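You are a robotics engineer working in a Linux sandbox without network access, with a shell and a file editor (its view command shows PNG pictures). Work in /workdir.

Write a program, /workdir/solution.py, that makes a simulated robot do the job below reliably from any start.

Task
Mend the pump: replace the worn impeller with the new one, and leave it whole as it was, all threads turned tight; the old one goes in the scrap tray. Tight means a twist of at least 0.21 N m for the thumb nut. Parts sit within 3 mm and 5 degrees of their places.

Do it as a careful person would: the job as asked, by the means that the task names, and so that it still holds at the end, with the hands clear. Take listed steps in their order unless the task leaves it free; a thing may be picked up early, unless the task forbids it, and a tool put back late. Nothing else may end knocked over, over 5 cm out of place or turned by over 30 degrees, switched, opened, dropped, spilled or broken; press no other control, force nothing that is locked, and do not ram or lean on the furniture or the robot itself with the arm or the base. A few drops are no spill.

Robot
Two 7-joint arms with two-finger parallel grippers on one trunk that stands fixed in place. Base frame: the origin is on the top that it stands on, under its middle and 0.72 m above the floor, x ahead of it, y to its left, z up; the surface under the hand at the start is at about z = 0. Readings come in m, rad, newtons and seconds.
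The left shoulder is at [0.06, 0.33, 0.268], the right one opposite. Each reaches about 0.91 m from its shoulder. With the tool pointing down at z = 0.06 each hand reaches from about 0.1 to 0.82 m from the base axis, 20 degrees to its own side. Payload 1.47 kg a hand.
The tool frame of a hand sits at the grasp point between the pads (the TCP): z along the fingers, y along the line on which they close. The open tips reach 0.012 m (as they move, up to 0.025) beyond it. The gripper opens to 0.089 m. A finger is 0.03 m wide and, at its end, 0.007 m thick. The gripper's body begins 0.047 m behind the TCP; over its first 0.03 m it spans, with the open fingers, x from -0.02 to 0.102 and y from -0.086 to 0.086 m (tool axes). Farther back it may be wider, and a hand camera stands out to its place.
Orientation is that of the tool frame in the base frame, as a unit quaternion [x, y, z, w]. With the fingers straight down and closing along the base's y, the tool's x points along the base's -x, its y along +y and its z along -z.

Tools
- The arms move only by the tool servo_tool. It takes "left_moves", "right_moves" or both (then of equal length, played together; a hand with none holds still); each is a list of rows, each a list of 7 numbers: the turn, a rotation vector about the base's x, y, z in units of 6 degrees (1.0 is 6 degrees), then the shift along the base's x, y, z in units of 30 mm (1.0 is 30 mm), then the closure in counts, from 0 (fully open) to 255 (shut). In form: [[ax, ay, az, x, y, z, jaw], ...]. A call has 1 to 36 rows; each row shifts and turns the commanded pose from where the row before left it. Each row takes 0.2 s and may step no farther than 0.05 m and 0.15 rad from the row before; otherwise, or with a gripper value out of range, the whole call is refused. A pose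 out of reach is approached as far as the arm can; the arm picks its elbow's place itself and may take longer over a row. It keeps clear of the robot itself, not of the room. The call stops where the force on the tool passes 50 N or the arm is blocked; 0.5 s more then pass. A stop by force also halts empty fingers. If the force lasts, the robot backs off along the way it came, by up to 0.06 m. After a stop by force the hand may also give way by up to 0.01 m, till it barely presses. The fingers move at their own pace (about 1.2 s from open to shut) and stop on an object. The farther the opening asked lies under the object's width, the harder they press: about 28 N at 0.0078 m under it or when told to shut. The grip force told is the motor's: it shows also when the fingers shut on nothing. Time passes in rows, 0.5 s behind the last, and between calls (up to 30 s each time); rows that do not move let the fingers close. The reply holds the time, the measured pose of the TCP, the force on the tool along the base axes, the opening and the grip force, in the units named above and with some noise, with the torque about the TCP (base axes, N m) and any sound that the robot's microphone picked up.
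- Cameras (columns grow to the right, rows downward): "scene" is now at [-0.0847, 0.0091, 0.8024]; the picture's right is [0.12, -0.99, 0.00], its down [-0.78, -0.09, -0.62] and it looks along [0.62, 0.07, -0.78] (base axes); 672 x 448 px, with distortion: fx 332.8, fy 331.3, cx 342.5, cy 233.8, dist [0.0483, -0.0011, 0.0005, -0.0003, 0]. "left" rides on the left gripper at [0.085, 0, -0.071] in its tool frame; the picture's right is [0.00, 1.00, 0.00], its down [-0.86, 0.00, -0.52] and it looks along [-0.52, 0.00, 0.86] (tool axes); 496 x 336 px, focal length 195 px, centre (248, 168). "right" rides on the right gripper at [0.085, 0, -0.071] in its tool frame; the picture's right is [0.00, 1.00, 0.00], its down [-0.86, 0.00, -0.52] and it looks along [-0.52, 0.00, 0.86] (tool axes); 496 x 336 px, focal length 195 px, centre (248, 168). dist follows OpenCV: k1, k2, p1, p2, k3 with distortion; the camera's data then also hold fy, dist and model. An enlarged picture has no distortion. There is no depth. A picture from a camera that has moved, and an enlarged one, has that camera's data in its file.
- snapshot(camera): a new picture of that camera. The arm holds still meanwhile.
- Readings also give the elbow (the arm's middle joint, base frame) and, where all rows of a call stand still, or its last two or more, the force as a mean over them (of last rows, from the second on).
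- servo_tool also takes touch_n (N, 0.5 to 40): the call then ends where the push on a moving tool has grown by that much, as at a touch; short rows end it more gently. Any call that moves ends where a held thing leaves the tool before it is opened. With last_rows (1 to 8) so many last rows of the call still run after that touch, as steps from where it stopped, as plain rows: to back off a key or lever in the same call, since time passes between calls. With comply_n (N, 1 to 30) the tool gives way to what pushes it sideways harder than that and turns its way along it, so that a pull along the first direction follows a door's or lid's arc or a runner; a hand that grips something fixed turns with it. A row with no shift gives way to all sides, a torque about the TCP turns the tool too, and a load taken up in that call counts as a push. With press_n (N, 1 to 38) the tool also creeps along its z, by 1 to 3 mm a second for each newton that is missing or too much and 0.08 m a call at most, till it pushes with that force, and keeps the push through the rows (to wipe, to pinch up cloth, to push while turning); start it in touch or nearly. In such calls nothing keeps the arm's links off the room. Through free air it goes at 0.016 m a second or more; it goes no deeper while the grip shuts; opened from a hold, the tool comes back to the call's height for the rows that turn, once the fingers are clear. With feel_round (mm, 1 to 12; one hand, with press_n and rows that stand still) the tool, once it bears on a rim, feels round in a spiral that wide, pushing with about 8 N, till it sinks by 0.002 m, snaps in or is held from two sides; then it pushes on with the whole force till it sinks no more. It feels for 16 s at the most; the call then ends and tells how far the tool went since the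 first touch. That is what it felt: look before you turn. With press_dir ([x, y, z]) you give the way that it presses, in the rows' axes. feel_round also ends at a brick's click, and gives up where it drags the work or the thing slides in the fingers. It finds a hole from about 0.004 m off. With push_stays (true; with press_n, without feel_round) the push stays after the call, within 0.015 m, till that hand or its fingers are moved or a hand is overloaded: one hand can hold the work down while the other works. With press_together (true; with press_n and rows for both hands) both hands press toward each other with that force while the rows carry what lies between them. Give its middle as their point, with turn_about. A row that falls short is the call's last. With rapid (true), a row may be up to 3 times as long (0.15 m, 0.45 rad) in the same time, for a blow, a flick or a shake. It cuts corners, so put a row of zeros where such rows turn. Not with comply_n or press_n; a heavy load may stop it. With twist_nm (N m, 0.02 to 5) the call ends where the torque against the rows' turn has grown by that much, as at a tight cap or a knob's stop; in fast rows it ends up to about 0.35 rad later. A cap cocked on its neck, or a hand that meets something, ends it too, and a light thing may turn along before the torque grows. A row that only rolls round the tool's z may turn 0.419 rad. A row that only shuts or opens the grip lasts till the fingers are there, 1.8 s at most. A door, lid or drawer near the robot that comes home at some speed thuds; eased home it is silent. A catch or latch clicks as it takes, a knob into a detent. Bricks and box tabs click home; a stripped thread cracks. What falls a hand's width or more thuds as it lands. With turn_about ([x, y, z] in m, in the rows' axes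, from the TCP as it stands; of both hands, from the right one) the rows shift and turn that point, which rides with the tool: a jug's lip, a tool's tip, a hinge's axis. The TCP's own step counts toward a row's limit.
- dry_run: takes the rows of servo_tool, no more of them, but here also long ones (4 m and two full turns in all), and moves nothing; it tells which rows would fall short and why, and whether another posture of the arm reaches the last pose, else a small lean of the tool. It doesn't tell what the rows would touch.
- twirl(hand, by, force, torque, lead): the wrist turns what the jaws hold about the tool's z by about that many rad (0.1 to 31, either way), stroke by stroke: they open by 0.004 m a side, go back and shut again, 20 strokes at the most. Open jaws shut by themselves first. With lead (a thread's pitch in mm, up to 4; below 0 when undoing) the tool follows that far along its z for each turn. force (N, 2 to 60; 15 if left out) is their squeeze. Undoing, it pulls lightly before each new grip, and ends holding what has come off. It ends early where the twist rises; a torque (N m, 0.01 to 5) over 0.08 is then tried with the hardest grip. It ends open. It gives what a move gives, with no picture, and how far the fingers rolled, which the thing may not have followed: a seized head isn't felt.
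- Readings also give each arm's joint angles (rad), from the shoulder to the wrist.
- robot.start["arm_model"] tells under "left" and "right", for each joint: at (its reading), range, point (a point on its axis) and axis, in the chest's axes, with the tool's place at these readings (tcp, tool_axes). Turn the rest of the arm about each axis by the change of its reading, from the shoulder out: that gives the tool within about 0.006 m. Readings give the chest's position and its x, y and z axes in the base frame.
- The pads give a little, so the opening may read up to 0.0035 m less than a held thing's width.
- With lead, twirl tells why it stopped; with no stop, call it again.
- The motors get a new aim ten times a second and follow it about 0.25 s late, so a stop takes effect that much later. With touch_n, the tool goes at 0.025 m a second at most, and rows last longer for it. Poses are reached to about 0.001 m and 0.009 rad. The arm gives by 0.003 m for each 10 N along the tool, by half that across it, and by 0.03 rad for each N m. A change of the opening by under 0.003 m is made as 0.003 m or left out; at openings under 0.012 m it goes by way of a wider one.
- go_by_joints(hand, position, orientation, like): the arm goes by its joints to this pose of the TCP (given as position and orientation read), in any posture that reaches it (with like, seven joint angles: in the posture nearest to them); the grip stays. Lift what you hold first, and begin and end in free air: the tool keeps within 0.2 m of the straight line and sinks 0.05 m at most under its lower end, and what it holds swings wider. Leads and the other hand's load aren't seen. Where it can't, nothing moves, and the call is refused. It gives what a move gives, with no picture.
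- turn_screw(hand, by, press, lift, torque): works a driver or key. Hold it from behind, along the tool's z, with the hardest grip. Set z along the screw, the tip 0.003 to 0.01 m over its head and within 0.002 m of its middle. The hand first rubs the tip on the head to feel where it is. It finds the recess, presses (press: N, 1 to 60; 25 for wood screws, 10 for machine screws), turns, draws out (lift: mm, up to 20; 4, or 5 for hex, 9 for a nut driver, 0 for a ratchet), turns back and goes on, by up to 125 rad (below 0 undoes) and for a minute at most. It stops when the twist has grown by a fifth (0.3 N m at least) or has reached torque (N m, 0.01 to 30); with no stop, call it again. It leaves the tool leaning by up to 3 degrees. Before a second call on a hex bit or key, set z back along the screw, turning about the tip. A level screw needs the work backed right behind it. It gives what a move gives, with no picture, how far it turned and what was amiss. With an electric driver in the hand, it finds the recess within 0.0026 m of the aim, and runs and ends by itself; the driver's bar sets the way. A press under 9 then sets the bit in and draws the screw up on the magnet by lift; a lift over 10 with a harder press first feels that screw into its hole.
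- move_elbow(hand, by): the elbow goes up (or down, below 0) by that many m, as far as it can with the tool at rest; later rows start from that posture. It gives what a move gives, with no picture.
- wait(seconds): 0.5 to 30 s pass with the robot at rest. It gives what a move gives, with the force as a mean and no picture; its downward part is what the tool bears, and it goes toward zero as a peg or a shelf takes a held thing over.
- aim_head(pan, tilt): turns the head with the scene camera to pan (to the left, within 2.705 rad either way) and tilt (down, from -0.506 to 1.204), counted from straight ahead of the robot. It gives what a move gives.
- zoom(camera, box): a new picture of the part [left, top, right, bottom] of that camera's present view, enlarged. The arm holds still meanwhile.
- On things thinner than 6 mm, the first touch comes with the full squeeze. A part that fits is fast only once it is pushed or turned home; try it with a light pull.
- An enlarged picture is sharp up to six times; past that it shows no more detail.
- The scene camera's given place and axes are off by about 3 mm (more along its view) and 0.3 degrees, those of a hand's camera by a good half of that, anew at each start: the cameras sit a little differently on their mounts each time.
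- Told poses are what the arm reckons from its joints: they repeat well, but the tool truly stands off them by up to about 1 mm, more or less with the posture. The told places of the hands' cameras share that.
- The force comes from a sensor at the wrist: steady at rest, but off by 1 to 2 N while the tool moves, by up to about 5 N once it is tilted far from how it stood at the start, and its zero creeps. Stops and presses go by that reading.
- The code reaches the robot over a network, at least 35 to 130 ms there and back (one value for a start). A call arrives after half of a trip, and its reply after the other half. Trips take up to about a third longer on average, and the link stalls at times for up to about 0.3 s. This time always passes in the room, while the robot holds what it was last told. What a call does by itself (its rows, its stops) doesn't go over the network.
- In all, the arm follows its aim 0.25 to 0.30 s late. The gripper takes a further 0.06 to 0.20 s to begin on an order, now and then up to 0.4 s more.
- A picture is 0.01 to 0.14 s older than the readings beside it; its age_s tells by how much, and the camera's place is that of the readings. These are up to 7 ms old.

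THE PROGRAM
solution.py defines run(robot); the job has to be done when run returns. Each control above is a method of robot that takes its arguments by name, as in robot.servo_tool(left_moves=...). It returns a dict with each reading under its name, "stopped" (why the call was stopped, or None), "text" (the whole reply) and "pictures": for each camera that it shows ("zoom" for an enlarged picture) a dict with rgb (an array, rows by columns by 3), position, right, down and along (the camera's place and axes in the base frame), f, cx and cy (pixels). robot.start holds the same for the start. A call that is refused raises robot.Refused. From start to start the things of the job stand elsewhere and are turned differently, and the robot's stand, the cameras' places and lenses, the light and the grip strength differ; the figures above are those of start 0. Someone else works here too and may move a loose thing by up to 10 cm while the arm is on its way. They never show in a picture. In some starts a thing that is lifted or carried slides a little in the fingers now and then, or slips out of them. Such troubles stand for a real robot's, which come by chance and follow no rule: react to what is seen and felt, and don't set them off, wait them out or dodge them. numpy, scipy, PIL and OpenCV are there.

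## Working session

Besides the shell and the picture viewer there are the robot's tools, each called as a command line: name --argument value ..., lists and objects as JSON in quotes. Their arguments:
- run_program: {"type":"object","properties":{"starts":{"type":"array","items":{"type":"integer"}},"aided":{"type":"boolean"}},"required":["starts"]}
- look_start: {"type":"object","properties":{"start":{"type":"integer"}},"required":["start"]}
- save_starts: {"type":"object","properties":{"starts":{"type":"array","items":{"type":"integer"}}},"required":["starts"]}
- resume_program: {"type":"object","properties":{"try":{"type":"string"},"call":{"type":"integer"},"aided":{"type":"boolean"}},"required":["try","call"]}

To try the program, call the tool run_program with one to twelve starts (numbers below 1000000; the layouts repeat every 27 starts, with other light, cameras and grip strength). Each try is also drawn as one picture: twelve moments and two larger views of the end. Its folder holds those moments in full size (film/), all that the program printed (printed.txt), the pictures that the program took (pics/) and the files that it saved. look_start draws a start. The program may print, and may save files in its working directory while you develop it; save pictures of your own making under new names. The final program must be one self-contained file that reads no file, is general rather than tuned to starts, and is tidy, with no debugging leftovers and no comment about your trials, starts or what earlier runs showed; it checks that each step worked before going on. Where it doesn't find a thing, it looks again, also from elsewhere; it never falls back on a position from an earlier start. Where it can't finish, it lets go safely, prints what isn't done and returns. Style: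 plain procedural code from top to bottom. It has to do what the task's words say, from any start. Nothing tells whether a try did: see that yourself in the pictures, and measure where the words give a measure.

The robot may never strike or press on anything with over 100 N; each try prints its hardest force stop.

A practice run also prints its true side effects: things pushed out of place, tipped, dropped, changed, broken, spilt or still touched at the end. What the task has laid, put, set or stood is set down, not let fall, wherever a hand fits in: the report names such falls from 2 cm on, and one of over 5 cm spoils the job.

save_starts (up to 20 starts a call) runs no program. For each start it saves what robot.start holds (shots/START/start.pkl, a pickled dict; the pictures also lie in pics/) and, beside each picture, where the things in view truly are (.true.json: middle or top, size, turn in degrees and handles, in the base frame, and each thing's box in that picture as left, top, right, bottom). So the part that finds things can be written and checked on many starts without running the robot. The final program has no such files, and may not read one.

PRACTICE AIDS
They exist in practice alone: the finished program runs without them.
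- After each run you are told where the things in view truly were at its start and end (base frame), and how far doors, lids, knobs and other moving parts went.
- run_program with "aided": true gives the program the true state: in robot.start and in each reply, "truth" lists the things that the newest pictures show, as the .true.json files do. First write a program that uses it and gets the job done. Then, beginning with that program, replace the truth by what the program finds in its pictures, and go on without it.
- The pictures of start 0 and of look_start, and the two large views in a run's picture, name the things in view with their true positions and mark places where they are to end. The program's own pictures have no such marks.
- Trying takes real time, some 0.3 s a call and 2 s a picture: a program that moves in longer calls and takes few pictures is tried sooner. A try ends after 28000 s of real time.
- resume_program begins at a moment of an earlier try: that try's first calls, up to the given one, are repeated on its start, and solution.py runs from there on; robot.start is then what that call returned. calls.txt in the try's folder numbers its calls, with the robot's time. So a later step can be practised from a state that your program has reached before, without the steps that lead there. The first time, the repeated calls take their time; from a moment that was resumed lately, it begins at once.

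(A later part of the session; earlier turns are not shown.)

run_program --starts '[186,166,169,149,156,158,160,150,146,155,213,176]'

```text
start 186: the program ran to its end; ended at 762 s after 447 calls; force stops 0; side effects: none; picture: runs/031_start186/film.png
truly, at the start (base frame, m): new impeller middle [0.262, 0.405, 0.02], turned -11.0 degrees; pump cover middle [0.24, 0.255, 0.09], turned -135.0 degrees; thumb nut middle [0.288, 0.303, 0.089], turned -135.0 degrees; thumb nut middle [0.192, 0.207, 0.089], turned -135.0 degrees; worn impeller middle [0.24, 0.255, 0.072], turned -135.0 degrees; scrap top [0.481, 0.325, 0.004], turned -135.0 degrees; leaflet middle [0.505, 0.085, 0.133], turned -135.0 degrees; scrap tray middle [0.481, 0.325, 0.018], turned -135.0 degrees
truly, at the end (base frame, m): new impeller middle [0.241, 0.254, 0.072], turned -90.0 degrees; pump cover middle [0.24, 0.254, 0.09], turned -135.0 degrees; thumb nut middle [0.288, 0.303, 0.089], turned -154.0 degrees; thumb nut middle [0.192, 0.207, 0.089], turned -73.0 degrees; worn impeller middle [0.483, 0.329, 0.024], turned 177.0 degrees; scrap top [0.481, 0.325, 0.004], turned -135.0 degrees
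387.9 Setback: the new impeller slipped out of the fingers
762.4 The pump is mended.

start 166: the program ran to its end; ended at 812 s after 434 calls; force stops 0; side effects: none; picture: runs/031_start166/film.png
truly, at the start (base frame, m): new impeller middle [0.389, 0.39, 0.02], turned -81.0 degrees; pump cover middle [0.311, 0.255, 0.09], turned -135.0 degrees; thumb nut middle [0.359, 0.303, 0.089], turned -135.0 degrees; thumb nut middle [0.263, 0.207, 0.089], turned -135.0 degrees; worn impeller middle [0.311, 0.255, 0.072], turned -135.0 degrees; scrap top [0.551, 0.325, 0.004], turned -135.0 degrees; leaflet middle [0.617, 0.105, 0.133], turned -136.0 degrees; scrap tray middle [0.551, 0.325, 0.018], turned -135.0 degrees
truly, at the end (base frame, m): new impeller middle [0.311, 0.254, 0.072], turned -81.0 degrees; pump cover middle [0.311, 0.254, 0.09], turned -135.0 degrees; thumb nut middle [0.359, 0.303, 0.089], turned -28.0 degrees; thumb nut middle [0.263, 0.207, 0.089], turned 68.0 degrees; worn impeller middle [0.556, 0.331, 0.024], turned -75.0 degrees; scrap top [0.551, 0.325, 0.004], turned -135.0 degrees
812.0 The pump is mended.

start 169: the program ran to its end; ended at 482 s after 444 calls; force stops 0; side effects: none; picture: runs/031_start169/film.png
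truly, at the start (base frame, m): new impeller middle [0.18, 0.316, 0.02], turned -55.0 degrees; pump cover middle [0.311, 0.255, 0.09], turned -135.0 degrees; thumb nut middle [0.359, 0.303, 0.089], turned -135.0 degrees; thumb nut middle [0.263, 0.207, 0.089], turned -135.0 degrees; worn impeller middle [0.311, 0.255, 0.072], turned -135.0 degrees; scrap top [0.472, 0.368, 0.004], turned 89.0 degrees; leaflet middle [0.673, 0.137, 0.133], turned -129.0 degrees; scrap tray middle [0.472, 0.368, 0.018], turned 89.0 degrees
truly, at the end (base frame, m): new impeller middle [0.18, 0.317, 0.02], turned -52.0 degrees; pump cover middle [0.339, -0.011, 0.018], turned -135.0 degrees; thumb nut middle [0.462, 0.199, 0.009], turned 2.0 degrees; thumb nut middle [0.265, 0.11, 0.009], turned 85.0 degrees; worn impeller middle [0.475, 0.369, 0.024], turned -133.0 degrees; scrap top [0.472, 0.368, 0.004], turned 89.0 degrees; scrap tray middle [0.472, 0.368, 0.018], turned 89.0 degrees
438.7 Setback: there is no room on the bench for the new impeller
455.7 Setback: the hand is caught
457.9 Setback: the hand is caught
459.8 Setback: the hand is caught
461.9 Setback: the hand is caught
464.0 Setback: the hand is caught
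465.9 Setback: the hand is caught
467.8 Setback: the hand is caught
469.3 Setback: the hand is caught
470.9 Setback: the hand is caught
472.6 Setback: the hand is caught
474.2 Setback: the hand is caught
475.9 Setback: the hand is caught
477.6 Setback: the hand is caught
479.3 Setback: the hand is caught
480.9 Setback: the hand is caught
480.9 Not done: fit the new impeller; fit the cover; fit and tighten the first nut; fit and tighten the second nut;

start 149: the program ran to its end; ended at 1130 s after 593 calls; force stops 1, the hardest at 50 N; side effects: none; picture: runs/031_start149/film.png
truly, at the start (base frame, m): new impeller middle [0.496, -0.266, 0.02], turned -161.0 degrees; pump cover middle [0.29, -0.276, 0.09], turned 135.0 degrees; thumb nut middle [0.338, -0.324, 0.089], turned 135.0 degrees; thumb nut middle [0.242, -0.228, 0.089], turned 135.0 degrees; worn impeller middle [0.29, -0.276, 0.072], turned 135.0 degrees; scrap top [0.361, -0.516, 0.004], turned 135.0 degrees; scrap tray middle [0.361, -0.516, 0.018], turned 135.0 degrees; leaflet middle [0.199, -0.649, 0.133], turned 131.0 degrees
truly, at the end (base frame, m): new impeller middle [0.29, -0.276, 0.072], turned -161.0 degrees; pump cover middle [0.29, -0.276, 0.09], turned -45.0 degrees; thumb nut middle [0.338, -0.324, 0.089], turned 135.0 degrees; thumb nut middle [0.242, -0.228, 0.089], turned -178.0 degrees; worn impeller middle [0.361, -0.515, 0.024], turned 135.0 degrees; scrap top [0.361, -0.516, 0.004], turned 135.0 degrees
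truly, parts that move: clipper lever turns from -45 (shut) to 8 (open) degrees: -45 at the start, -45 to -45 on the way, -45 at the end
78.7 Setback: the left hand fell short
349.6 Setback: the pump cover slipped out of the fingers
423.4 Setback: the pump cover does not lie as it seemed to
457.3 Setback: neither hand can get at the pump cover
501.5 Setback: neither hand can get at the pump cover
545.0 Setback: neither hand can get at the pump cover
638.0 Setback: the pump cover slipped out of the fingers
1129.9 The pump is mended.

start 156: the program ran to its end; ended at 801 s after 433 calls; force stops 0; side effects: none; picture: runs/031_start156/film.png
truly, at the start (base frame, m): new impeller middle [0.431, 0.082, 0.02], turned 108.0 degrees; pump cover middle [0.55, 0.06, 0.09], turned 180.0 degrees; thumb nut middle [0.618, 0.06, 0.089], turned 180.0 degrees; thumb nut middle [0.482, 0.06, 0.089], turned 180.0 degrees; worn impeller middle [0.55, 0.06, 0.072], turned 180.0 degrees; scrap top [0.77, -0.06, 0.004], turned 180.0 degrees; leaflet middle [0.684, -0.266, 0.133], turned 176.0 degrees
truly, at the end (base frame, m): pump cover middle [0.55, 0.06, 0.09], turned -180.0 degrees; thumb nut middle [0.618, 0.06, 0.089], turned -155.0 degrees; thumb nut middle [0.482, 0.06, 0.089], turned -11.0 degrees; worn impeller middle [0.775, -0.065, 0.024], turned -150.0 degrees; scrap top [0.77, -0.06, 0.004], turned 180.0 degrees
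800.6 The pump is mended.

start 158: the program ran to its end; ended at 777 s after 418 calls; force stops 0; side effects: none; picture: runs/031_start158/film.png
truly, at the start (base frame, m): new impeller middle [0.632, 0.173, 0.02], turned 13.0 degrees; pump cover middle [0.55, 0.06, 0.09], turned 180.0 degrees; thumb nut middle [0.618, 0.06, 0.089], turned 180.0 degrees; thumb nut middle [0.482, 0.06, 0.089], turned 180.0 degrees; scrap top [0.766, 0.008, 0.004], turned -83.0 degrees; leaflet middle [0.639, -0.273, 0.133], turned 174.0 degrees
truly, at the end (base frame, m): pump cover middle [0.55, 0.059, 0.09], turned 180.0 degrees; thumb nut middle [0.618, 0.06, 0.089], turned 4.0 degrees; thumb nut middle [0.482, 0.06, 0.089], turned -5.0 degrees; worn impeller middle [0.77, 0.006, 0.024], turned -165.0 degrees; scrap top [0.766, 0.008, 0.004], turned -83.0 degrees
777.1 The pump is mended.

start 160: the program ran to its end; ended at 1183 s after 668 calls; force stops 0; side effects: none; picture: runs/031_start160/film.png
truly, at the start (base frame, m): new impeller middle [0.481, 0.227, 0.02], turned -94.0 degrees; pump cover middle [0.5, 0.06, 0.09], turned 180.0 degrees; thumb nut middle [0.568, 0.06, 0.089], turned 180.0 degrees; thumb nut middle [0.432, 0.06, 0.089], turned 180.0 degrees; worn impeller middle [0.5, 0.06, 0.072], turned 180.0 degrees; scrap top [0.72, -0.06, 0.004], turned 180.0 degrees; leaflet middle [0.592, -0.288, 0.133], turned -179.0 degrees
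truly, at the end (base frame, m): pump cover middle [0.5, 0.061, 0.09], turned 180.0 degrees; thumb nut middle [0.568, 0.06, 0.089], turned -47.0 degrees; thumb nut middle [0.432, 0.06, 0.089], turned -138.0 degrees; worn impeller middle [0.726, -0.061, 0.024], turned -165.0 degrees; scrap top [0.72, -0.06, 0.004], turned 180.0 degrees
172.7 Setback: the thumb nut slipped out of the fingers
553.7 Setback: the fingers missed the new impeller
826.9 Setback: the thumb nut slipped out of the fingers
947.9 Setback: the thumb nut slipped out of the fingers
993.4 Setback: the thumb nut slipped out of the fingers
1182.7 The pump is mended.

start 150: the program ran to its end; ended at 709 s after 421 calls; force stops 0; side effects: none; picture: runs/031_start150/film.png
truly, at the start (base frame, m): new impeller middle [0.603, -0.256, 0.02], turned -64.0 degrees; pump cover middle [0.361, -0.205, 0.09], turned 135.0 degrees; thumb nut middle [0.409, -0.253, 0.089], turned 135.0 degrees; thumb nut middle [0.313, -0.157, 0.089], turned 135.0 degrees; worn impeller middle [0.361, -0.205, 0.072], turned 135.0 degrees; scrap top [0.431, -0.445, 0.004], turned 135.0 degrees; leaflet middle [0.271, -0.59, 0.133], turned 140.0 degrees; scrap tray middle [0.431, -0.445, 0.018], turned 135.0 degrees
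truly, at the end (base frame, m): new impeller middle [0.36, -0.205, 0.072], turned -72.0 degrees; pump cover middle [0.36, -0.204, 0.09], turned 135.0 degrees; thumb nut middle [0.409, -0.253, 0.089], turned 176.0 degrees; thumb nut middle [0.313, -0.157, 0.089], turned -66.0 degrees; worn impeller middle [0.436, -0.439, 0.024], turned 136.0 degrees; scrap top [0.431, -0.445, 0.004], turned 135.0 degrees; clipper lever middle [-0.011, -0.986, 0.56], turned to -45.0 degrees (shut -45.0, open 8.0)
truly, parts that move: clipper lever turns from -45 (shut) to 8 (open) degrees: -45 at the start, -45 to -45 on the way, -45 at the end
709.1 The pump is mended.

start 146: the program ran to its end; ended at 758 s after 481 calls; force stops 0; side effects: none; picture: runs/031_start146/film.png
truly, at the start (base frame, m): new impeller middle [0.1, 0.108, 0.02], turned 75.0 degrees; pump cover middle [0.19, 0.0, 0.09], turned -90.0 degrees; thumb nut middle [0.19, 0.068, 0.089], turned -90.0 degrees; thumb nut middle [0.19, -0.068, 0.089], turned -90.0 degrees; worn impeller middle [0.19, 0.0, 0.072], turned -90.0 degrees; scrap top [0.263, 0.18, 0.004], turned 33.0 degrees; leaflet middle [0.496, 0.067, 0.133], turned -90.0 degrees; scrap tray middle [0.263, 0.18, 0.018], turned 33.0 degrees
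truly, at the end (base frame, m): new impeller middle [0.19, 0.0, 0.072], turned -166.0 degrees; pump cover middle [0.19, 0.001, 0.09], turned -90.0 degrees; thumb nut middle [0.19, 0.068, 0.089], turned -80.0 degrees; thumb nut middle [0.19, -0.068, 0.089], turned 107.0 degrees; worn impeller middle [0.264, 0.182, 0.024], turned -90.0 degrees; scrap top [0.263, 0.18, 0.004], turned 33.0 degrees
362.2 Setback: the fingers missed the new impeller
757.8 The pump is mended.

start 155: the program ran to its end; ended at 832 s after 451 calls; force stops 0; side effects: none; picture: runs/031_start155/film.png
truly, at the start (base frame, m): new impeller middle [0.096, 0.097, 0.02], turned -85.0 degrees; pump cover middle [0.19, 0.0, 0.09], turned -90.0 degrees; thumb nut middle [0.19, 0.068, 0.089], turned -90.0 degrees; thumb nut middle [0.19, -0.068, 0.089], turned -90.0 degrees; worn impeller middle [0.19, 0.0, 0.072], turned -90.0 degrees; scrap top [0.266, 0.172, 0.004], turned -41.0 degrees; leaflet middle [0.522, 0.169, 0.133], turned -89.0 degrees; scrap tray middle [0.266, 0.172, 0.018], turned -41.0 degrees
truly, at the end (base frame, m): new impeller middle [0.19, 0.0, 0.072], turned -85.0 degrees; pump cover middle [0.19, 0.0, 0.09], turned -90.0 degrees; thumb nut middle [0.19, 0.068, 0.089], turned 157.0 degrees; thumb nut middle [0.19, -0.068, 0.089], turned -51.0 degrees; worn impeller middle [0.267, 0.167, 0.024], turned -66.0 degrees; scrap top [0.266, 0.172, 0.004], turned -41.0 degrees
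423.0 Setback: the pump cover slipped out of the fingers
831.9 The pump is mended.

start 213: the program ran to its end; ended at 1200 s after 623 calls; force stops 0; side effects: none; picture: runs/031_start213/film.png
truly, at the start (base frame, m): new impeller middle [0.262, 0.404, 0.02], turned -11.0 degrees; pump cover middle [0.24, 0.255, 0.09], turned -135.0 degrees; thumb nut middle [0.288, 0.303, 0.089], turned -135.0 degrees; thumb nut middle [0.192, 0.206, 0.089], turned -135.0 degrees; worn impeller middle [0.24, 0.255, 0.072], turned -135.0 degrees; scrap top [0.481, 0.325, 0.004], turned -135.0 degrees; leaflet middle [0.505, 0.085, 0.133], turned -135.0 degrees; scrap tray middle [0.481, 0.325, 0.018], turned -135.0 degrees
truly, at the end (base frame, m): new impeller middle [0.24, 0.254, 0.072], turned 17.0 degrees; pump cover middle [0.24, 0.255, 0.09], turned -135.0 degrees; thumb nut middle [0.355, 0.17, 0.009], turned 100.0 degrees; thumb nut middle [0.279, 0.11, 0.009], turned -59.0 degrees; worn impeller middle [0.48, 0.331, 0.024], turned -180.0 degrees; scrap top [0.481, 0.325, 0.004], turned -135.0 degrees
440.1 Setback: the pump cover does not sit right
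515.4 Setback: the pump cover does not lie as it seemed to
574.6 Setback: the pump cover does not lie as it seemed to
767.4 Setback: the pump cover does not sit right
868.8 Setback: the pump cover does not lie as it seemed to
972.1 Setback: the pump cover does not sit right
1053.2 Setback: the pump cover does not lie as it seemed to
1188.9 Setback: the pump cover does not sit right
1200.3 Not done: fit the cover; fit and tighten the first nut; fit and tighten the second nut

start 176: the program ran to its end; ended at 1036 s after 616 calls; force stops 0; side effects: none; picture: runs/031_start176/film.png
truly, at the start (base frame, m): new impeller middle [0.496, -0.266, 0.02], turned -161.0 degrees; pump cover middle [0.29, -0.276, 0.09], turned 135.0 degrees; thumb nut middle [0.338, -0.324, 0.089], turned 135.0 degrees; thumb nut middle [0.242, -0.228, 0.089], turned 135.0 degrees; worn impeller middle [0.29, -0.276, 0.072], turned 135.0 degrees; scrap top [0.361, -0.516, 0.004], turned 135.0 degrees; leaflet middle [0.199, -0.649, 0.133], turned 131.0 degrees; scrap tray middle [0.361, -0.516, 0.018], turned 135.0 degrees
truly, at the end (base frame, m): new impeller middle [0.29, -0.276, 0.072], turned -161.0 degrees; pump cover middle [0.29, -0.275, 0.09], turned 135.0 degrees; thumb nut middle [0.338, -0.324, 0.093], turned -109.0 degrees; thumb nut middle [0.242, -0.228, 0.089], turned -166.0 degrees; worn impeller middle [0.378, -0.505, 0.024], turned 130.0 degrees; scrap top [0.38, -0.505, 0.004], turned 131.0 degrees
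truly, parts that move: clipper lever turns from -45 (shut) to 8 (open) degrees: -45 at the start, -45 to -45 on the way, -45 at the end
453.1 Setback: go_by_joints was refused: it found no way there; nothing moved
616.5 Setback: stopped in row 8 (right hand): the arm was blocked (forearm on something outside); the commanded pose
648.0 Setback: stopped in row 4 (right hand): the arm was blocked (forearm on something outside); the commanded pose
708.3 Setback: stopped in row 14 (right hand): the arm was blocked (forearm on something outside); the commanded pos
740.8 Setback: stopped in row 14 (right hand): the arm was blocked (forearm on something outside); the commanded pos
774.4 Setback: stopped in row 14 (right hand): the arm was blocked (forearm on something outside); the commanded pos
894.1 Setback: stopped in row 14 (right hand): the arm was blocked (forearm on something outside); the commanded pos
969.2 Setback: stopped in row 14 (right hand): the arm was blocked (forearm on something outside); the commanded pos
1014.6 Setback: stopped in row 14 (right hand): the arm was blocked (upper arm on something outside); the commanded p
1036.4 Not done: fit and tighten the second nut
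```

```bash
cd /workdir; sed -n '/== refit new/,$p' runs/031_start169/log.txt | cut -c1-210 | head -60; echo; sed -n '/== refit new/,/== refit pump/p' runs/029_start142/log.txt | cut -c1-210 | head -40
```

```text
[ 395.9 #225] == refit new impeller dry runs 32
      dry: : row 11, 12, 13 (row 11: the arm would meet the other arm; short by 0.152 m and 0.0 rad; no clear posture rea
      dry: : row 11, 12, 13 (row 11: the arm would meet the other arm; short by 0.152 m and 0.0 rad; no clear posture rea
      dry: : row 11, 12, 13 (row 11: the arm would meet the other arm; short by 0.152 m and 0.0 rad; no clear posture rea
      dry: : row 11, 12, 13 (row 11: the arm would meet the other arm; short by 0.152 m and 0.0 rad; no clear posture rea
      dry: : row 11, 12, 13 (row 11: the arm would meet the other arm; short by 0.176 m and 0.0 rad; no clear posture rea
      dry: : row 11, 12, 13 (row 11: the arm would meet the other arm; short by 0.152 m and 0.0 rad; no clear posture rea
      dry: : row 11, 12, 13 (row 11: the arm would meet the other arm; short by 0.169 m and 0.0 rad; no clear posture rea
      dry: : row 11, 12, 13 (row 11: the arm would meet the other arm; short by 0.155 m and 0.0 rad; no clear posture rea
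[ 411.1 #237]   choose_grasp ('new impeller', None)
      dry: : row 11, 12, 13 (row 11: the arm would meet the other arm; short by 0.104 m and 0.0 rad; another posture of t
      dry: : row 11, 12, 13 (row 11: the arm would meet the other arm; short by 0.115 m and 0.0 rad; another posture of t
[ 413.3 #241]   choose_grasp ('new impeller', ('right', [2.88, 0.52]))
[ 425.3 #244]   look new impeller v016 at [180.2, 316.1, 0.0] moved [-6.3, -0.5] share 0.84 
      dry: : row 1 (row 1: the arm would meet the other arm; short by 0.05 m and 0.0 rad; another posture of the arm reac
      dry: : row 1 (row 1: the arm would meet the other arm; short by 0.05 m and 0.0 rad; another posture of the arm reac
      dry: : row 1 (row 1: the arm would meet the other arm; short by 0.05 m and 0.0 rad; another posture of the arm reac
      dry: : row 1 (row 1: the arm would meet the other arm; short by 0.05 m and 0.0 rad; another posture of the arm reac
      dry: : row 1, 2 (row 1: the arm would meet the other arm; short by 0.05 m and 0.0 rad; another posture of the arm r
      dry: : row 1 (row 1: the arm would meet the other arm; short by 0.05 m and 0.0 rad; another posture of the arm reac
      dry: : row 1, 2 (row 1: the arm would meet the other arm; short by 0.05 m and 0.0 rad; another posture of the arm r
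      dry: : row 1, 2 (row 1: the arm would meet the other arm; short by 0.05 m and 0.0 rad; another posture of the arm r
      dry: : row 1, 2 (row 1: the arm would meet the other arm; short by 0.05 m and 0.0 rad; another posture of the arm r
      dry: : row 1, 2 (row 1: the arm would meet the other arm; short by 0.05 m and 0.0 rad; another posture of the arm r
      dry: : row 1 (row 1: the arm would meet the other arm; short by 0.05 m and 0.0 rad; another posture of the arm reac
      dry: : row 1, 2 (row 1: the arm would meet the other arm; short by 0.05 m and 0.0 rad; another posture of the arm r
      dry: : row 1 (row 1: the arm would meet the other arm; short by 0.05 m and 0.0 rad; another posture of the arm reac
      dry: : row 1 (row 1: the arm would meet the other arm; short by 0.05 m and 0.0 rad; another posture of the arm reac
      dry: : row 1 (row 1: the arm would meet the other arm; short by 0.05 m and 0.0 rad; another posture of the arm reac
      dry: : row 1 (row 1: the arm would meet the other arm; short by 0.05 m and 0.0 rad; another posture of the arm reac
      dry: : row 1 (row 1: the arm would meet the other arm; short by 0.05 m and 0.0 rad; another posture of the arm reac
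      dry: : row 1 (row 1: the arm would meet the other arm; short by 0.05 m and 0.0 rad; another posture of the arm reac
      dry: : row 1 (row 1: the arm would meet the other arm; short by 0.05 m and 0.0 rad; another posture of the arm reac
      dry: : row 1 (row 1: the arm would meet the other arm; short by 0.05 m and 0.0 rad; another posture of the arm reac
      dry: : row 1 (row 1: the arm would meet the other arm; short by 0.05 m and 0.0 rad; another posture of the arm reac
      dry: : row 1 (row 1: the arm would meet the other arm; short by 0.05 m and 0.0 rad; another posture of the arm reac
      dry: : row 1 (row 1: the arm would meet the other arm; short by 0.05 m and 0.0 rad; another posture of the arm reac
      dry: : row 1 (row 1: the arm would meet the other arm; short by 0.05 m and 0.0 rad; another posture of the arm reac
      dry: : row 1 (row 1: the arm would meet the other arm; short by 0.05 m and 0.0 rad; another posture of the arm reac
      dry: : row 1 (row 1: the arm would meet the other arm; short by 0.05 m and 0.0 rad; another posture of the arm reac
      dry: : row 1 (row 1: the arm would meet the other arm; short by 0.05 m and 0.0 rad; another posture of the arm reac
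      dry: : row 1 (row 1: the arm would meet the other arm; short by 0.05 m and 0.0 rad; another posture of the arm reac
      dry: : row 1 (row 1: the arm would meet the other arm; short by 0.05 m and 0.0 rad; another posture of the arm reac
      dry: : row 1 (row 1: the arm would meet the other arm; short by 0.05 m and 0.0 rad; another posture of the arm reac
      dry: : row 1 (row 1: the arm would meet the other arm; short by 0.05 m and 0.0 rad; another posture of the arm reac
      dry: : row 1 (row 1: the arm would meet the other arm; short by 0.05 m and 0.0 rad; another posture of the arm reac
      dry: : row 1, 2 (row 1: the arm would meet the other arm; short by 0.05 m and 0.0 rad; another posture of the arm r
      dry: : row 1, 2 (row 1: the arm would meet the other arm; short by 0.05 m and 0.0 rad; another posture of the arm r
      dry: : row 1, 2 (row 1: the arm would meet the other arm; short by 0.05 m and 0.0 rad; another posture of the arm r
      dry: : row 1, 2 (row 1: the arm would meet the other arm; short by 0.05 m and 0.0 rad; another posture of the arm r
      dry: : row 1, 2 (row 1: the arm would meet the other arm; short by 0.05 m and 0.0 rad; another posture of the arm r
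      dry: : row 1, 2 (row 1: the arm would meet the other arm; short by 0.05 m and 0.0 rad; another posture of the arm r
      dry: : row 1, 2 (row 1: the arm would meet the other arm; short by 0.05 m and 0.0 rad; another posture of the arm r
      dry: : row 1, 2 (row 1: the arm would meet the other arm; short by 0.05 m and 0.0 rad; another posture of the arm r
      dry: : row 1, 2 (row 1: the arm would meet the other arm; short by 0.05 m and 0.0 rad; another posture of the arm r
      dry: : row 1, 2 (row 1: the arm would meet the other arm; short by 0.05 m and 0.0 rad; another posture of the arm r
      dry: : row 1, 2 (row 1: the arm would meet the other arm; short by 0.05 m and 0.0 rad; another posture of the arm r
      dry: : row 1, 2 (row 1: the arm would meet the other arm; short by 0.05 m and 0.0 rad; another posture of the arm r
      dry: : row 1, 2 (row 1: the arm would meet the other arm; short by 0.05 m and 0.0 rad; another posture of the arm r
      dry: : row 1, 2 (row 1: the arm would meet the other arm; short by 0.05 m and 0.0 rad; another posture of the arm r

[ 357.8 #216] == refit new impeller dry runs 31
[ 365.4 #219]    elbow right [-190.1, -410.9, 408.1] -> [-188.2, -384.1, 423.8] 1.0s None
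      dry: : row 11, 12, 13 (row 11: the arm would meet the other arm; short by 0.086 m and 0.0 rad; no clear posture rea
      dry: : row 11, 12, 13 (row 11: the arm would meet the other arm; short by 0.09 m and 0.0 rad; no clear posture reac
      dry: : row 11, 12, 13 (row 11: the arm would meet the other arm; short by 0.068 m and 0.0 rad; no clear posture rea
      dry: : row 11, 12, 13 (row 11: the arm would meet the other arm; short by 0.086 m and 0.0 rad; no clear posture rea
      dry: : row 11, 12, 13 (row 11: the arm would meet the other arm; short by 0.03 m and 0.0 rad; no clear posture reac
      dry: : row 11, 12, 13 (row 11: the arm would meet the other arm; short by 0.091 m and 0.0 rad; no clear posture rea
      dry: : row 11, 12, 13 (row 11: the arm would meet the other arm; short by 0.135 m and 0.0 rad; no clear posture rea
[ 365.4 #226]   choose_grasp ('new impeller', None)
[ 366.7 #228]   choose_grasp ('new impeller', ('right', [2.62, 0.52]))
[ 377.3 #231]   look new impeller v015 at [180.8, 315.9, 0.0] moved [0.0, -2.1] share 0.99 
[ 401.8 #245]    stop {'touch_n': 4}  [397.0, 99.2, 53.2] [0.0, 0.7, 0.7] -0.03 0.0221 
[ 405.2 #247]   let_go ('new impeller', [400.0, 110.7, 0.0])
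[ 407.4 #248]    elbow right [291.1, -370.1, 452.0] -> [192.0, -265.0, 527.0] 2.2s None
[ 407.4 #250]   choose_grasp ('new impeller', ('right', [1.57, 0.0]))
[ 409.8 #252]   look new impeller v016 at [401.3, 111.0, 0.0] moved [1.3, 0.3] share 0.97 
[ 427.6 #266]   held new impeller v017 slid [1.0, -0.7, 0.0] [0. 0.] share 0.85 
[ 433.3 #268]    stop {'touch_n': 4}  [311.1, 253.3, 100.0] [0.6, 0.7, 0.6] 0.0 0.0216 
[ 433.3 #268]   push_on ('new impeller', 'off seat', [-0.4, 1.0, -0.1], [0.6, 0.7, 0.6])
[ 436.7 #270]   let_go ('new impeller', [311.1, 255.2, 51.9])
[ 439.7 #273]   seated? v018 [311.6, 254.5, 52.9] share 0.90
[ 439.7 #273] == refit pump cover dry runs 44
```

View /workdir/runs/031_start169/film.png

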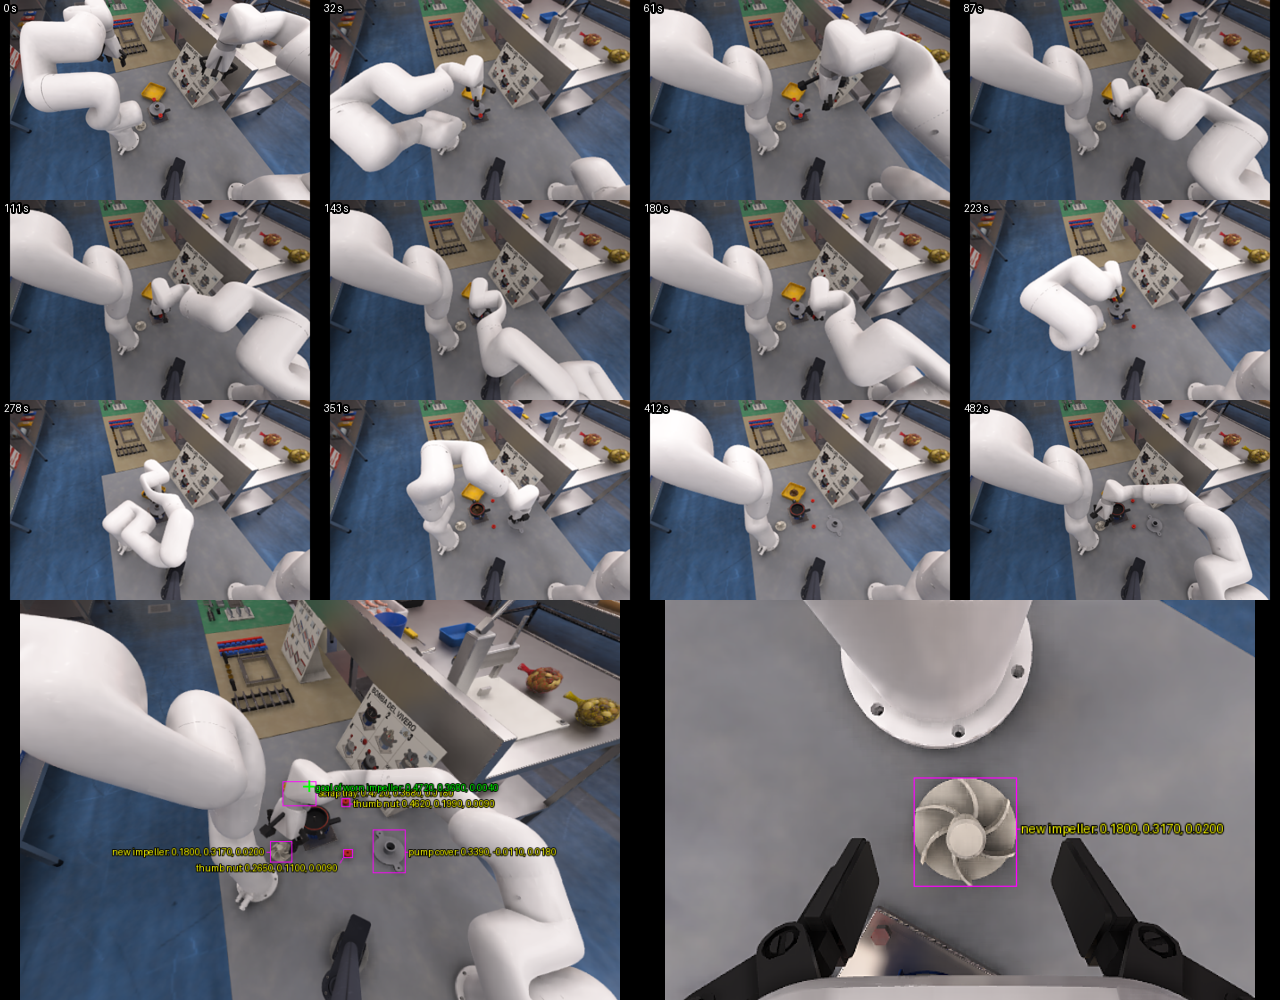

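```bash
cd /workdir; grep -v "snapshot\|stop {'touch_n': 8\|note" runs/031_start176/log.txt | uniq -f8 | cut -c1-200 | head -130
```

```text
[   0.0 #0] == survey dry runs 0
[  13.8 #6]   spot_part ('new impeller', 1.1, [495.2, -269.0, 0.0])
[  13.8 #6] == measure_pump dry runs 2
[  17.4 #7]    elbow right [0.9, -267.0, 552.8] -> [30.1, -271.9, 559.0] 3.6s None
[  33.3 #22]   look pump v002 at [291.0, -277.2, 72.0] moved [1.7, -0.2] share 0.91 
[  33.3 #22]   look pump v003 at [292.3, -274.8, 72.0] moved [3.0, 2.2] share 0.95 
[  33.3 #22]   look pump v004 at [288.9, -274.5, 72.0] moved [-0.4, 2.5] share 0.95 
[  33.3 #22]   calibrated [1.5, 0.8, 0.4, -1.2, -0.3, -0.6] at [290.4, -275.5, 72.0] yaw 134.88 share 0.91
[  47.6 #27]    elbow left [-36.1, 267.1, 543.0] -> [24.0, 270.9, 558.0] 1.3s None
      dry: : row 3, 4, 5, 6, 7 (row 3: the arm would meet the other arm; short by 0.0 m and 0.332 rad; another posture of
[  67.1 #43]   look pump v005 at [291.7, -274.0, 72.0] moved [1.3, 1.5] share 0.65 
[  67.1 #43]   look pump v006 at [289.9, -274.2, 72.0] moved [-0.5, 1.3] share 0.54 
[  67.1 #43]   look pump v007 at [290.1, -276.4, 72.0] moved [-0.3, -0.9] share 0.54 
[  67.1 #43]   calibrated [0.5, -1.7, 2.3, -0.8, -0.5, -0.4] at [291.3, -275.4, 72.0] yaw 134.92 share 0.91
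[  67.1 #43] == set_aside thumb nut dry runs 13
[  69.3 #45]   choose_grasp ('thumb nut', ('left', [4.71, -0.0]))
[  74.5 #47]   look thumb nut v008 at [243.0, -227.4, 80.0] moved [-0.2, -0.1] share 1.00 
[ 175.5 #105]    stop {'touch_n': 4}  [279.3, -115.9, 28.2] [-0.2, -0.3, 0.1] 0.0 0.0276 
[ 179.0 #107]   let_go ('thumb nut', [280.1, -115.5, -0.0])
[ 179.0 #107] == set_aside thumb nut dry runs 19
[ 189.5 #112]   choose_grasp ('thumb nut', ('right', [0.26, 0.0]))
[ 195.8 #114]   look thumb nut v009 at [338.1, -323.9, 80.0] moved [-0.2, -0.2] share 1.00 
[ 295.1 #170]    stop {'touch_n': 4}  [430.5, -354.8, 27.5] [0.1, -0.7, 0.3] 0.01 0.0276 
[ 298.6 #172]   let_go ('thumb nut', [430.2, -355.0, -0.1])
[ 298.6 #172] == set_aside pump cover dry runs 26
[ 299.9 #173]    elbow right [121.9, -164.9, 508.0] -> [118.9, -270.9, 554.0] 1.3s None
[ 299.9 #174]   choose_grasp ('pump cover', ('right', [-0.79, -0.0]))
[ 303.5 #176]   look pump cover v010 at [290.3, -275.3, 72.0] moved [-0.1, 0.2] share 0.83 
[ 327.1 #189]    stop {'touch_n': 4}  [430.5, -114.5, 39.6] [0.0, -0.7, 0.0] 0.01 0.038 
[ 330.6 #191]   let_go ('pump cover', [430.6, -114.5, 0.1])
[ 330.6 #191] == scrap worn impeller dry runs 28
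[ 333.0 #192]    elbow right [16.0, -65.0, 396.0] -> [133.0, -273.1, 551.1] 2.4s None
[ 333.0 #194]   choose_grasp ('worn impeller', ('right', [0.52, -0.3]))
[ 336.4 #196]   look worn impeller v011 at [290.4, -275.6, 52.0] moved [0.0, -0.1] share 0.82 
[ 355.6 #208]   spot_tray (np.float64(0.86), [360.0, -515.0, 0.0])
[ 362.3 #210]    stop {'touch_n': 4}  [368.0, -510.9, 56.0] [0.0, -1.4, -0.8] -0.05 0.0216 
[ 365.8 #212]   let_go ('worn impeller', [361.2, -514.8, 4.0])
[ 367.2 #214]   look worn impeller v013 at [361.4, -515.1, 4.0] moved [0.2, -0.3] share 0.85 
[ 367.2 #215]   spot_tray (np.float64(0.91), [360.0, -520.0, 0.0])
[ 367.2 #215] == refit new impeller dry runs 31
[ 368.8 #216]    elbow right [57.2, -414.0, 554.0] -> [65.0, -391.0, 558.9] 1.6s None
[ 368.8 #218]   choose_grasp ('new impeller', ('right', [0.52, 0.0]))
[ 371.4 #220]   look new impeller v015 at [496.4, -266.0, 0.0] moved [1.2, 3.0] share 0.91 
[ 389.6 #233]   held new impeller v016 slid [-0.4, 0.4, -0.0] [0. 0.] share 0.80 
[ 395.7 #237]    stop {'touch_n': 4}  [289.6, -275.6, 111.8] [0.1, -0.6, 0.6] 0.01 0.0216 
[ 396.8 #238]    stop {'touch_n': 6}  [289.6, -275.6, 111.8] [-0.3, -0.7, 0.8] -0.01 0.0216 
[ 401.3 #241]    stop {'touch_n': 14}  [289.4, -275.5, 101.7] [0.2, -0.9, -0.6] 0.01 0.0216 
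[ 404.1 #243]    stop {'touch_n': 25}  [289.9, -275.9, 99.7] [-2.4, -4.4, 1.8] 0.02 0.0216 
[ 404.1 #243]   push_on ('new impeller', 'off seat', [-0.9, -0.5, -0.4], [-2.4, -4.4, 1.8])
[ 408.0 #245]   let_go ('new impeller', [289.5, -276.0, 51.6])
[ 410.9 #248]   seated? v017 [290.8, -275.3, 53.1] share 0.91
[ 410.9 #248] == refit pump cover dry runs 34
[ 412.3 #249]    elbow right [-67.2, -497.9, 477.9] -> [-104.1, -408.1, 504.0] 1.4s None
[ 412.3 #251]   choose_grasp ('pump cover', ('right', [2.35, 0.0]))
[ 416.6 #253]   look pump cover v018 at [431.4, -114.1, 0.0] moved [0.8, 0.5] share 0.98 
[ 432.1 #263]   held pump cover v019 slid [-0.4, -0.6, -0.0] [-0.   0.2] share 0.72 
[ 437.2 #265]    stop {'touch_n': 4}  [290.7, -275.4, 110.2] [0.0, -0.3, 0.4] 0.01 0.038 
[ 437.2 #265]   push_on ('pump cover', 'off seat', [0.6, -0.4, -0.4], [0.0, -0.3, 0.4])
[ 440.4 #267]   let_go ('pump cover', [291.0, -276.0, 71.6])
[ 443.1 #270]   seated? v020 [290.9, -274.6, 72.7] share 0.90
[ 443.1 #270] == refit thumb nut dry runs 37
Setback: go_by_joints was refused: it found no way there; nothing moved
[ 455.0 #275]    elbow left [-115.0, 284.7, 505.1] -> [43.9, 274.0, 559.9] 1.9s None
[ 455.0 #277]   choose_grasp ('thumb nut', ('left', [-0.52, -0.0]))
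[ 465.5 #280]   look thumb nut v021 at [281.0, -115.0, 0.0] moved [0.9, 0.5] share 1.00 
[ 481.8 #292]   held thumb nut v022 slid [-0.5, 0.7, -0.0] [0. 0.] share 1.00 
[ 486.4 #296]    stop {'touch_n': 4}  [243.7, -227.7, 120.3] [-1.0, -0.2, -0.2] 0.0 0.0276 
[ 487.7 #297]    stop {'touch_n': 6}  [243.8, -227.8, 120.5] [-0.8, -0.1, -0.3] 0.0 0.0276 
[ 489.4 #298]   push_on ('thumb nut', 'off seat', [-1.9, -0.3, 5.9], [-3.6, 1.2, 1.0])
[ 562.4 #337]    stop {'twist_nm': 0.15}  [242.2, -226.5, 110.2] [-0.2, 2.4, 0.8] -0.03 0.0271 
[ 579.6 #342] twirl 0.32 fingers rolled: 0.349 | strokes: 2 | stopped: the twist at the wrist rose to the torque asked for
[ 602.1 #352]   seated? v023 [243.1, -227.2, 80.2] share 1.00
[ 602.1 #352] == refit thumb nut dry runs 45
[ 613.4 #358]   choose_grasp ('thumb nut', ('right', [0.26, 0.0]))
[ 616.5 #359]    stop {} stopped in row 8 (right hand): the arm was blocked (forearm on something outside); the commanded pose is now the measured one [-63.1, -655.7, 449.2] [0.0, -0.6, 0.1] 0.0 0.088
Setback: stopped in row 8 (right hand): the arm was blocked (forearm on something outside); the commanded pose is now the measured one
[ 619.5 #363]    elbow right [-184.2, -444.9, 393.0] -> [-187.0, -398.1, 419.9] 1.0s None
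[ 619.5 #365]   choose_grasp ('thumb nut', ('right', [0.26, 0.0]))
[ 626.2 #367]   look thumb nut v024 at [430.8, -354.7, 0.0] moved [0.6, 0.3] share 1.00 
[ 640.8 #377]   held thumb nut v025 slid [-0.8, 0.4, -0.0] [0. 0.] share 0.96 
[ 644.4 #379]    stop {'touch_n': 4}  [338.4, -323.8, 113.4] [0.6, -0.8, 0.9] 0.0 0.0276 hardest press of base, trunk or arm so far: 49 N
[ 644.4 #379]   push_on ('thumb nut', 'off seat', [-0.4, -0.1, 5.9], [0.6, -0.8, 0.9])
[ 648.0 #385]    stop {'twist_nm': 0.4} stopped in row 4 (right hand): the arm was blocked (forearm on something outside); the commanded pose is now the measured one [340.5, -328.0, 115.3] [0.0, -0.4,
Setback: stopped in row 4 (right hand): the arm was blocked (forearm on something outside); the commanded pose is now the measured one
[ 653.7 #389]    elbow right [13.2, -601.2, 382.0] -> [-54.9, -381.2, 537.9] 1.8s None
[ 661.1 #393]    elbow right [-56.9, -446.9, 516.1] -> [-66.0, -390.8, 531.0] 1.3s None
[ 663.8 #397]    elbow right [-53.1, -423.0, 526.8] -> [-58.0, -401.1, 532.0] 1.1s None
[ 670.9 #400]   lying thumb nut ['v027', 'v028'] cpu 10 ([338.5, -323.5, 85.7], 'tilt 0 share 1.00', '')
[ 682.8 #401]    elbow right [136.1, -558.9, 442.0] -> [-47.1, -391.2, 539.1] 11.9s None
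[ 682.8 #403]   choose_grasp ('thumb nut', ('right', [-0.52, -0.0]))
[ 688.0 #405]   look thumb nut v029 at [337.9, -323.4, 85.7] moved [-0.6, 0.0] share 1.00 
[ 708.3 #421]    stop {} stopped in row 14 (right hand): the arm was blocked (forearm on something outside); the commanded pose is now the measured one [338.6, -323.7, 113.0] [0.4, -0.7, 0.2] 0.01 0.0
Setback: stopped in row 14 (right hand): the arm was blocked (forearm on something outside); the commanded pose is now the measured one
[ 713.8 #425]    elbow right [19.9, -602.9, 379.9] -> [-51.9, -394.0, 536.0] 1.7s None
[ 713.8 #427]   choose_grasp ('thumb nut', ('right', [-0.52, -0.0]))
[ 720.0 #429]   look thumb nut v030 at [337.9, -323.4, 85.7] moved [-0.0, 0.1] share 1.00 
[ 740.8 #445]    stop {} stopped in row 14 (right hand): the arm was blocked (forearm on something outside); the commanded pose is now the measured one [338.6, -323.5, 113.3] [0.5, -0.9, 0.2] 0.03 0.0
Setback: stopped in row 14 (right hand): the arm was blocked (forearm on something outside); the commanded pose is now the measured one
[ 746.6 #449]    elbow right [21.1, -606.0, 373.0] -> [-55.0, -368.9, 540.2] 1.8s None
[ 746.6 #451]   choose_grasp ('thumb nut', ('right', [-0.52, -0.0]))
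[ 753.9 #453]   look thumb nut v031 at [338.1, -323.5, 85.7] moved [0.2, -0.1] share 1.00 
[ 774.4 #469]    stop {} stopped in row 14 (right hand): the arm was blocked (forearm on something outside); the commanded pose is now the measured one [340.2, -323.9, 113.7] [0.7, -0.2, 0.1] 0.0 0.02
Setback: stopped in row 14 (right hand): the arm was blocked (forearm on something outside); the commanded pose is now the measured one
[ 779.9 #473]    elbow right [21.0, -608.0, 367.0] -> [-54.1, -401.1, 534.0] 1.7s None
[ 779.9 #475]   choose_grasp ('thumb nut', ('right', [-0.52, -0.0]))
[ 787.1 #477]   look thumb nut v032 at [337.7, -323.8, 85.7] moved [-0.4, -0.3] share 1.00 
[ 816.8 #498]   held thumb nut v033 slid [-0.9, -0.5, 1.1] [0. 0.] share 1.00 
[ 819.7 #500]    stop {'touch_n': 4}  [338.5, -324.4, 119.7] [0.1, -0.2, -0.1] 0.0 0.0276 hardest press of base, trunk or arm so far: 67 N
[ 821.0 #501]    stop {'touch_n': 6}  [338.4, -324.4, 119.6] [-0.2, 0.1, -0.6] 0.0 0.0276 hardest press of base, trunk or arm so far: 67 N
[ 822.7 #502]   push_on ('thumb nut', 'off seat', [-0.1, 1.1, 5.6], [0.3, 0.4, -0.1])
[ 894.1 #538]    stop {'twist_nm': 0.4} stopped in row 14 (right hand): the arm was blocked (forearm on something outside); the commanded pose is now the measured one [339.8, -324.8, 110.5] [0.2, -0.8
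Setback: stopped in row 14 (right hand): the arm was blocked (forearm on something outside); the commanded pose is now the measured one
[ 900.2 #542]    elbow right [29.9, -611.0, 362.9] -> [-51.0, -388.0, 538.2] 1.9s None
[ 911.3 #547]    elbow right [-57.0, -449.0, 514.1] -> [-66.1, -392.0, 530.0] 1.3s None
[ 913.8 #551]    elbow right [-54.0, -417.8, 529.1] -> [-59.0, -386.2, 534.9] 1.2s None
[ 921.0 #554]   lying thumb nut ['v035', 'v036'] cpu 11 ([338.5, -323.4, 80.8], 'tilt 0 share 1.00', '')
[ 934.0 #555]    elbow right [134.0, -558.0, 444.0] -> [-18.9, -441.8, 531.9] 13.0s None
[ 934.0 #557]   choose_grasp ('thumb nut', ('right', [-0.52, -0.0]))
[ 939.2 #559]   look thumb nut v037 at [338.4, -323.5, 80.8] moved [-0.2, -0.1] share 1.00 
[ 969.2 #579]    stop {} stopped in row 14 (right hand): the arm was blocked (forearm on something outside); the commanded pose is now the measured one [338.3, -323.5, 109.9] [-0.1, -0.5, 0.1] 0.02 0.
Setback: stopped in row 14 (right hand): the arm was blocked (forearm on something outside); the commanded pose is now the measured one
[ 974.8 #583]    elbow right [35.0, -616.0, 346.9] -> [-24.0, -525.9, 476.0] 1.4s None
[ 974.8 #585]   choose_grasp ('thumb nut', ('right', [-0.52, -0.0]))
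[ 983.8 #588]   look thumb nut v038 at [337.2, -323.1, 80.8] moved [-1.2, 0.4] share 1.00 
[1014.6 #609]    stop {} stopped in row 14 (right hand): the arm was blocked (upper arm on something outside); the commanded pose is now the measured one [338.8, -323.4, 110.8] [0.1, -0.4, 0.2] -0.01 
Setback: stopped in row 14 (right hand): the arm was blocked (upper arm on something outside); the commanded pose is now the measured one
[1014.6 #609] == withdraw dry runs 109
```

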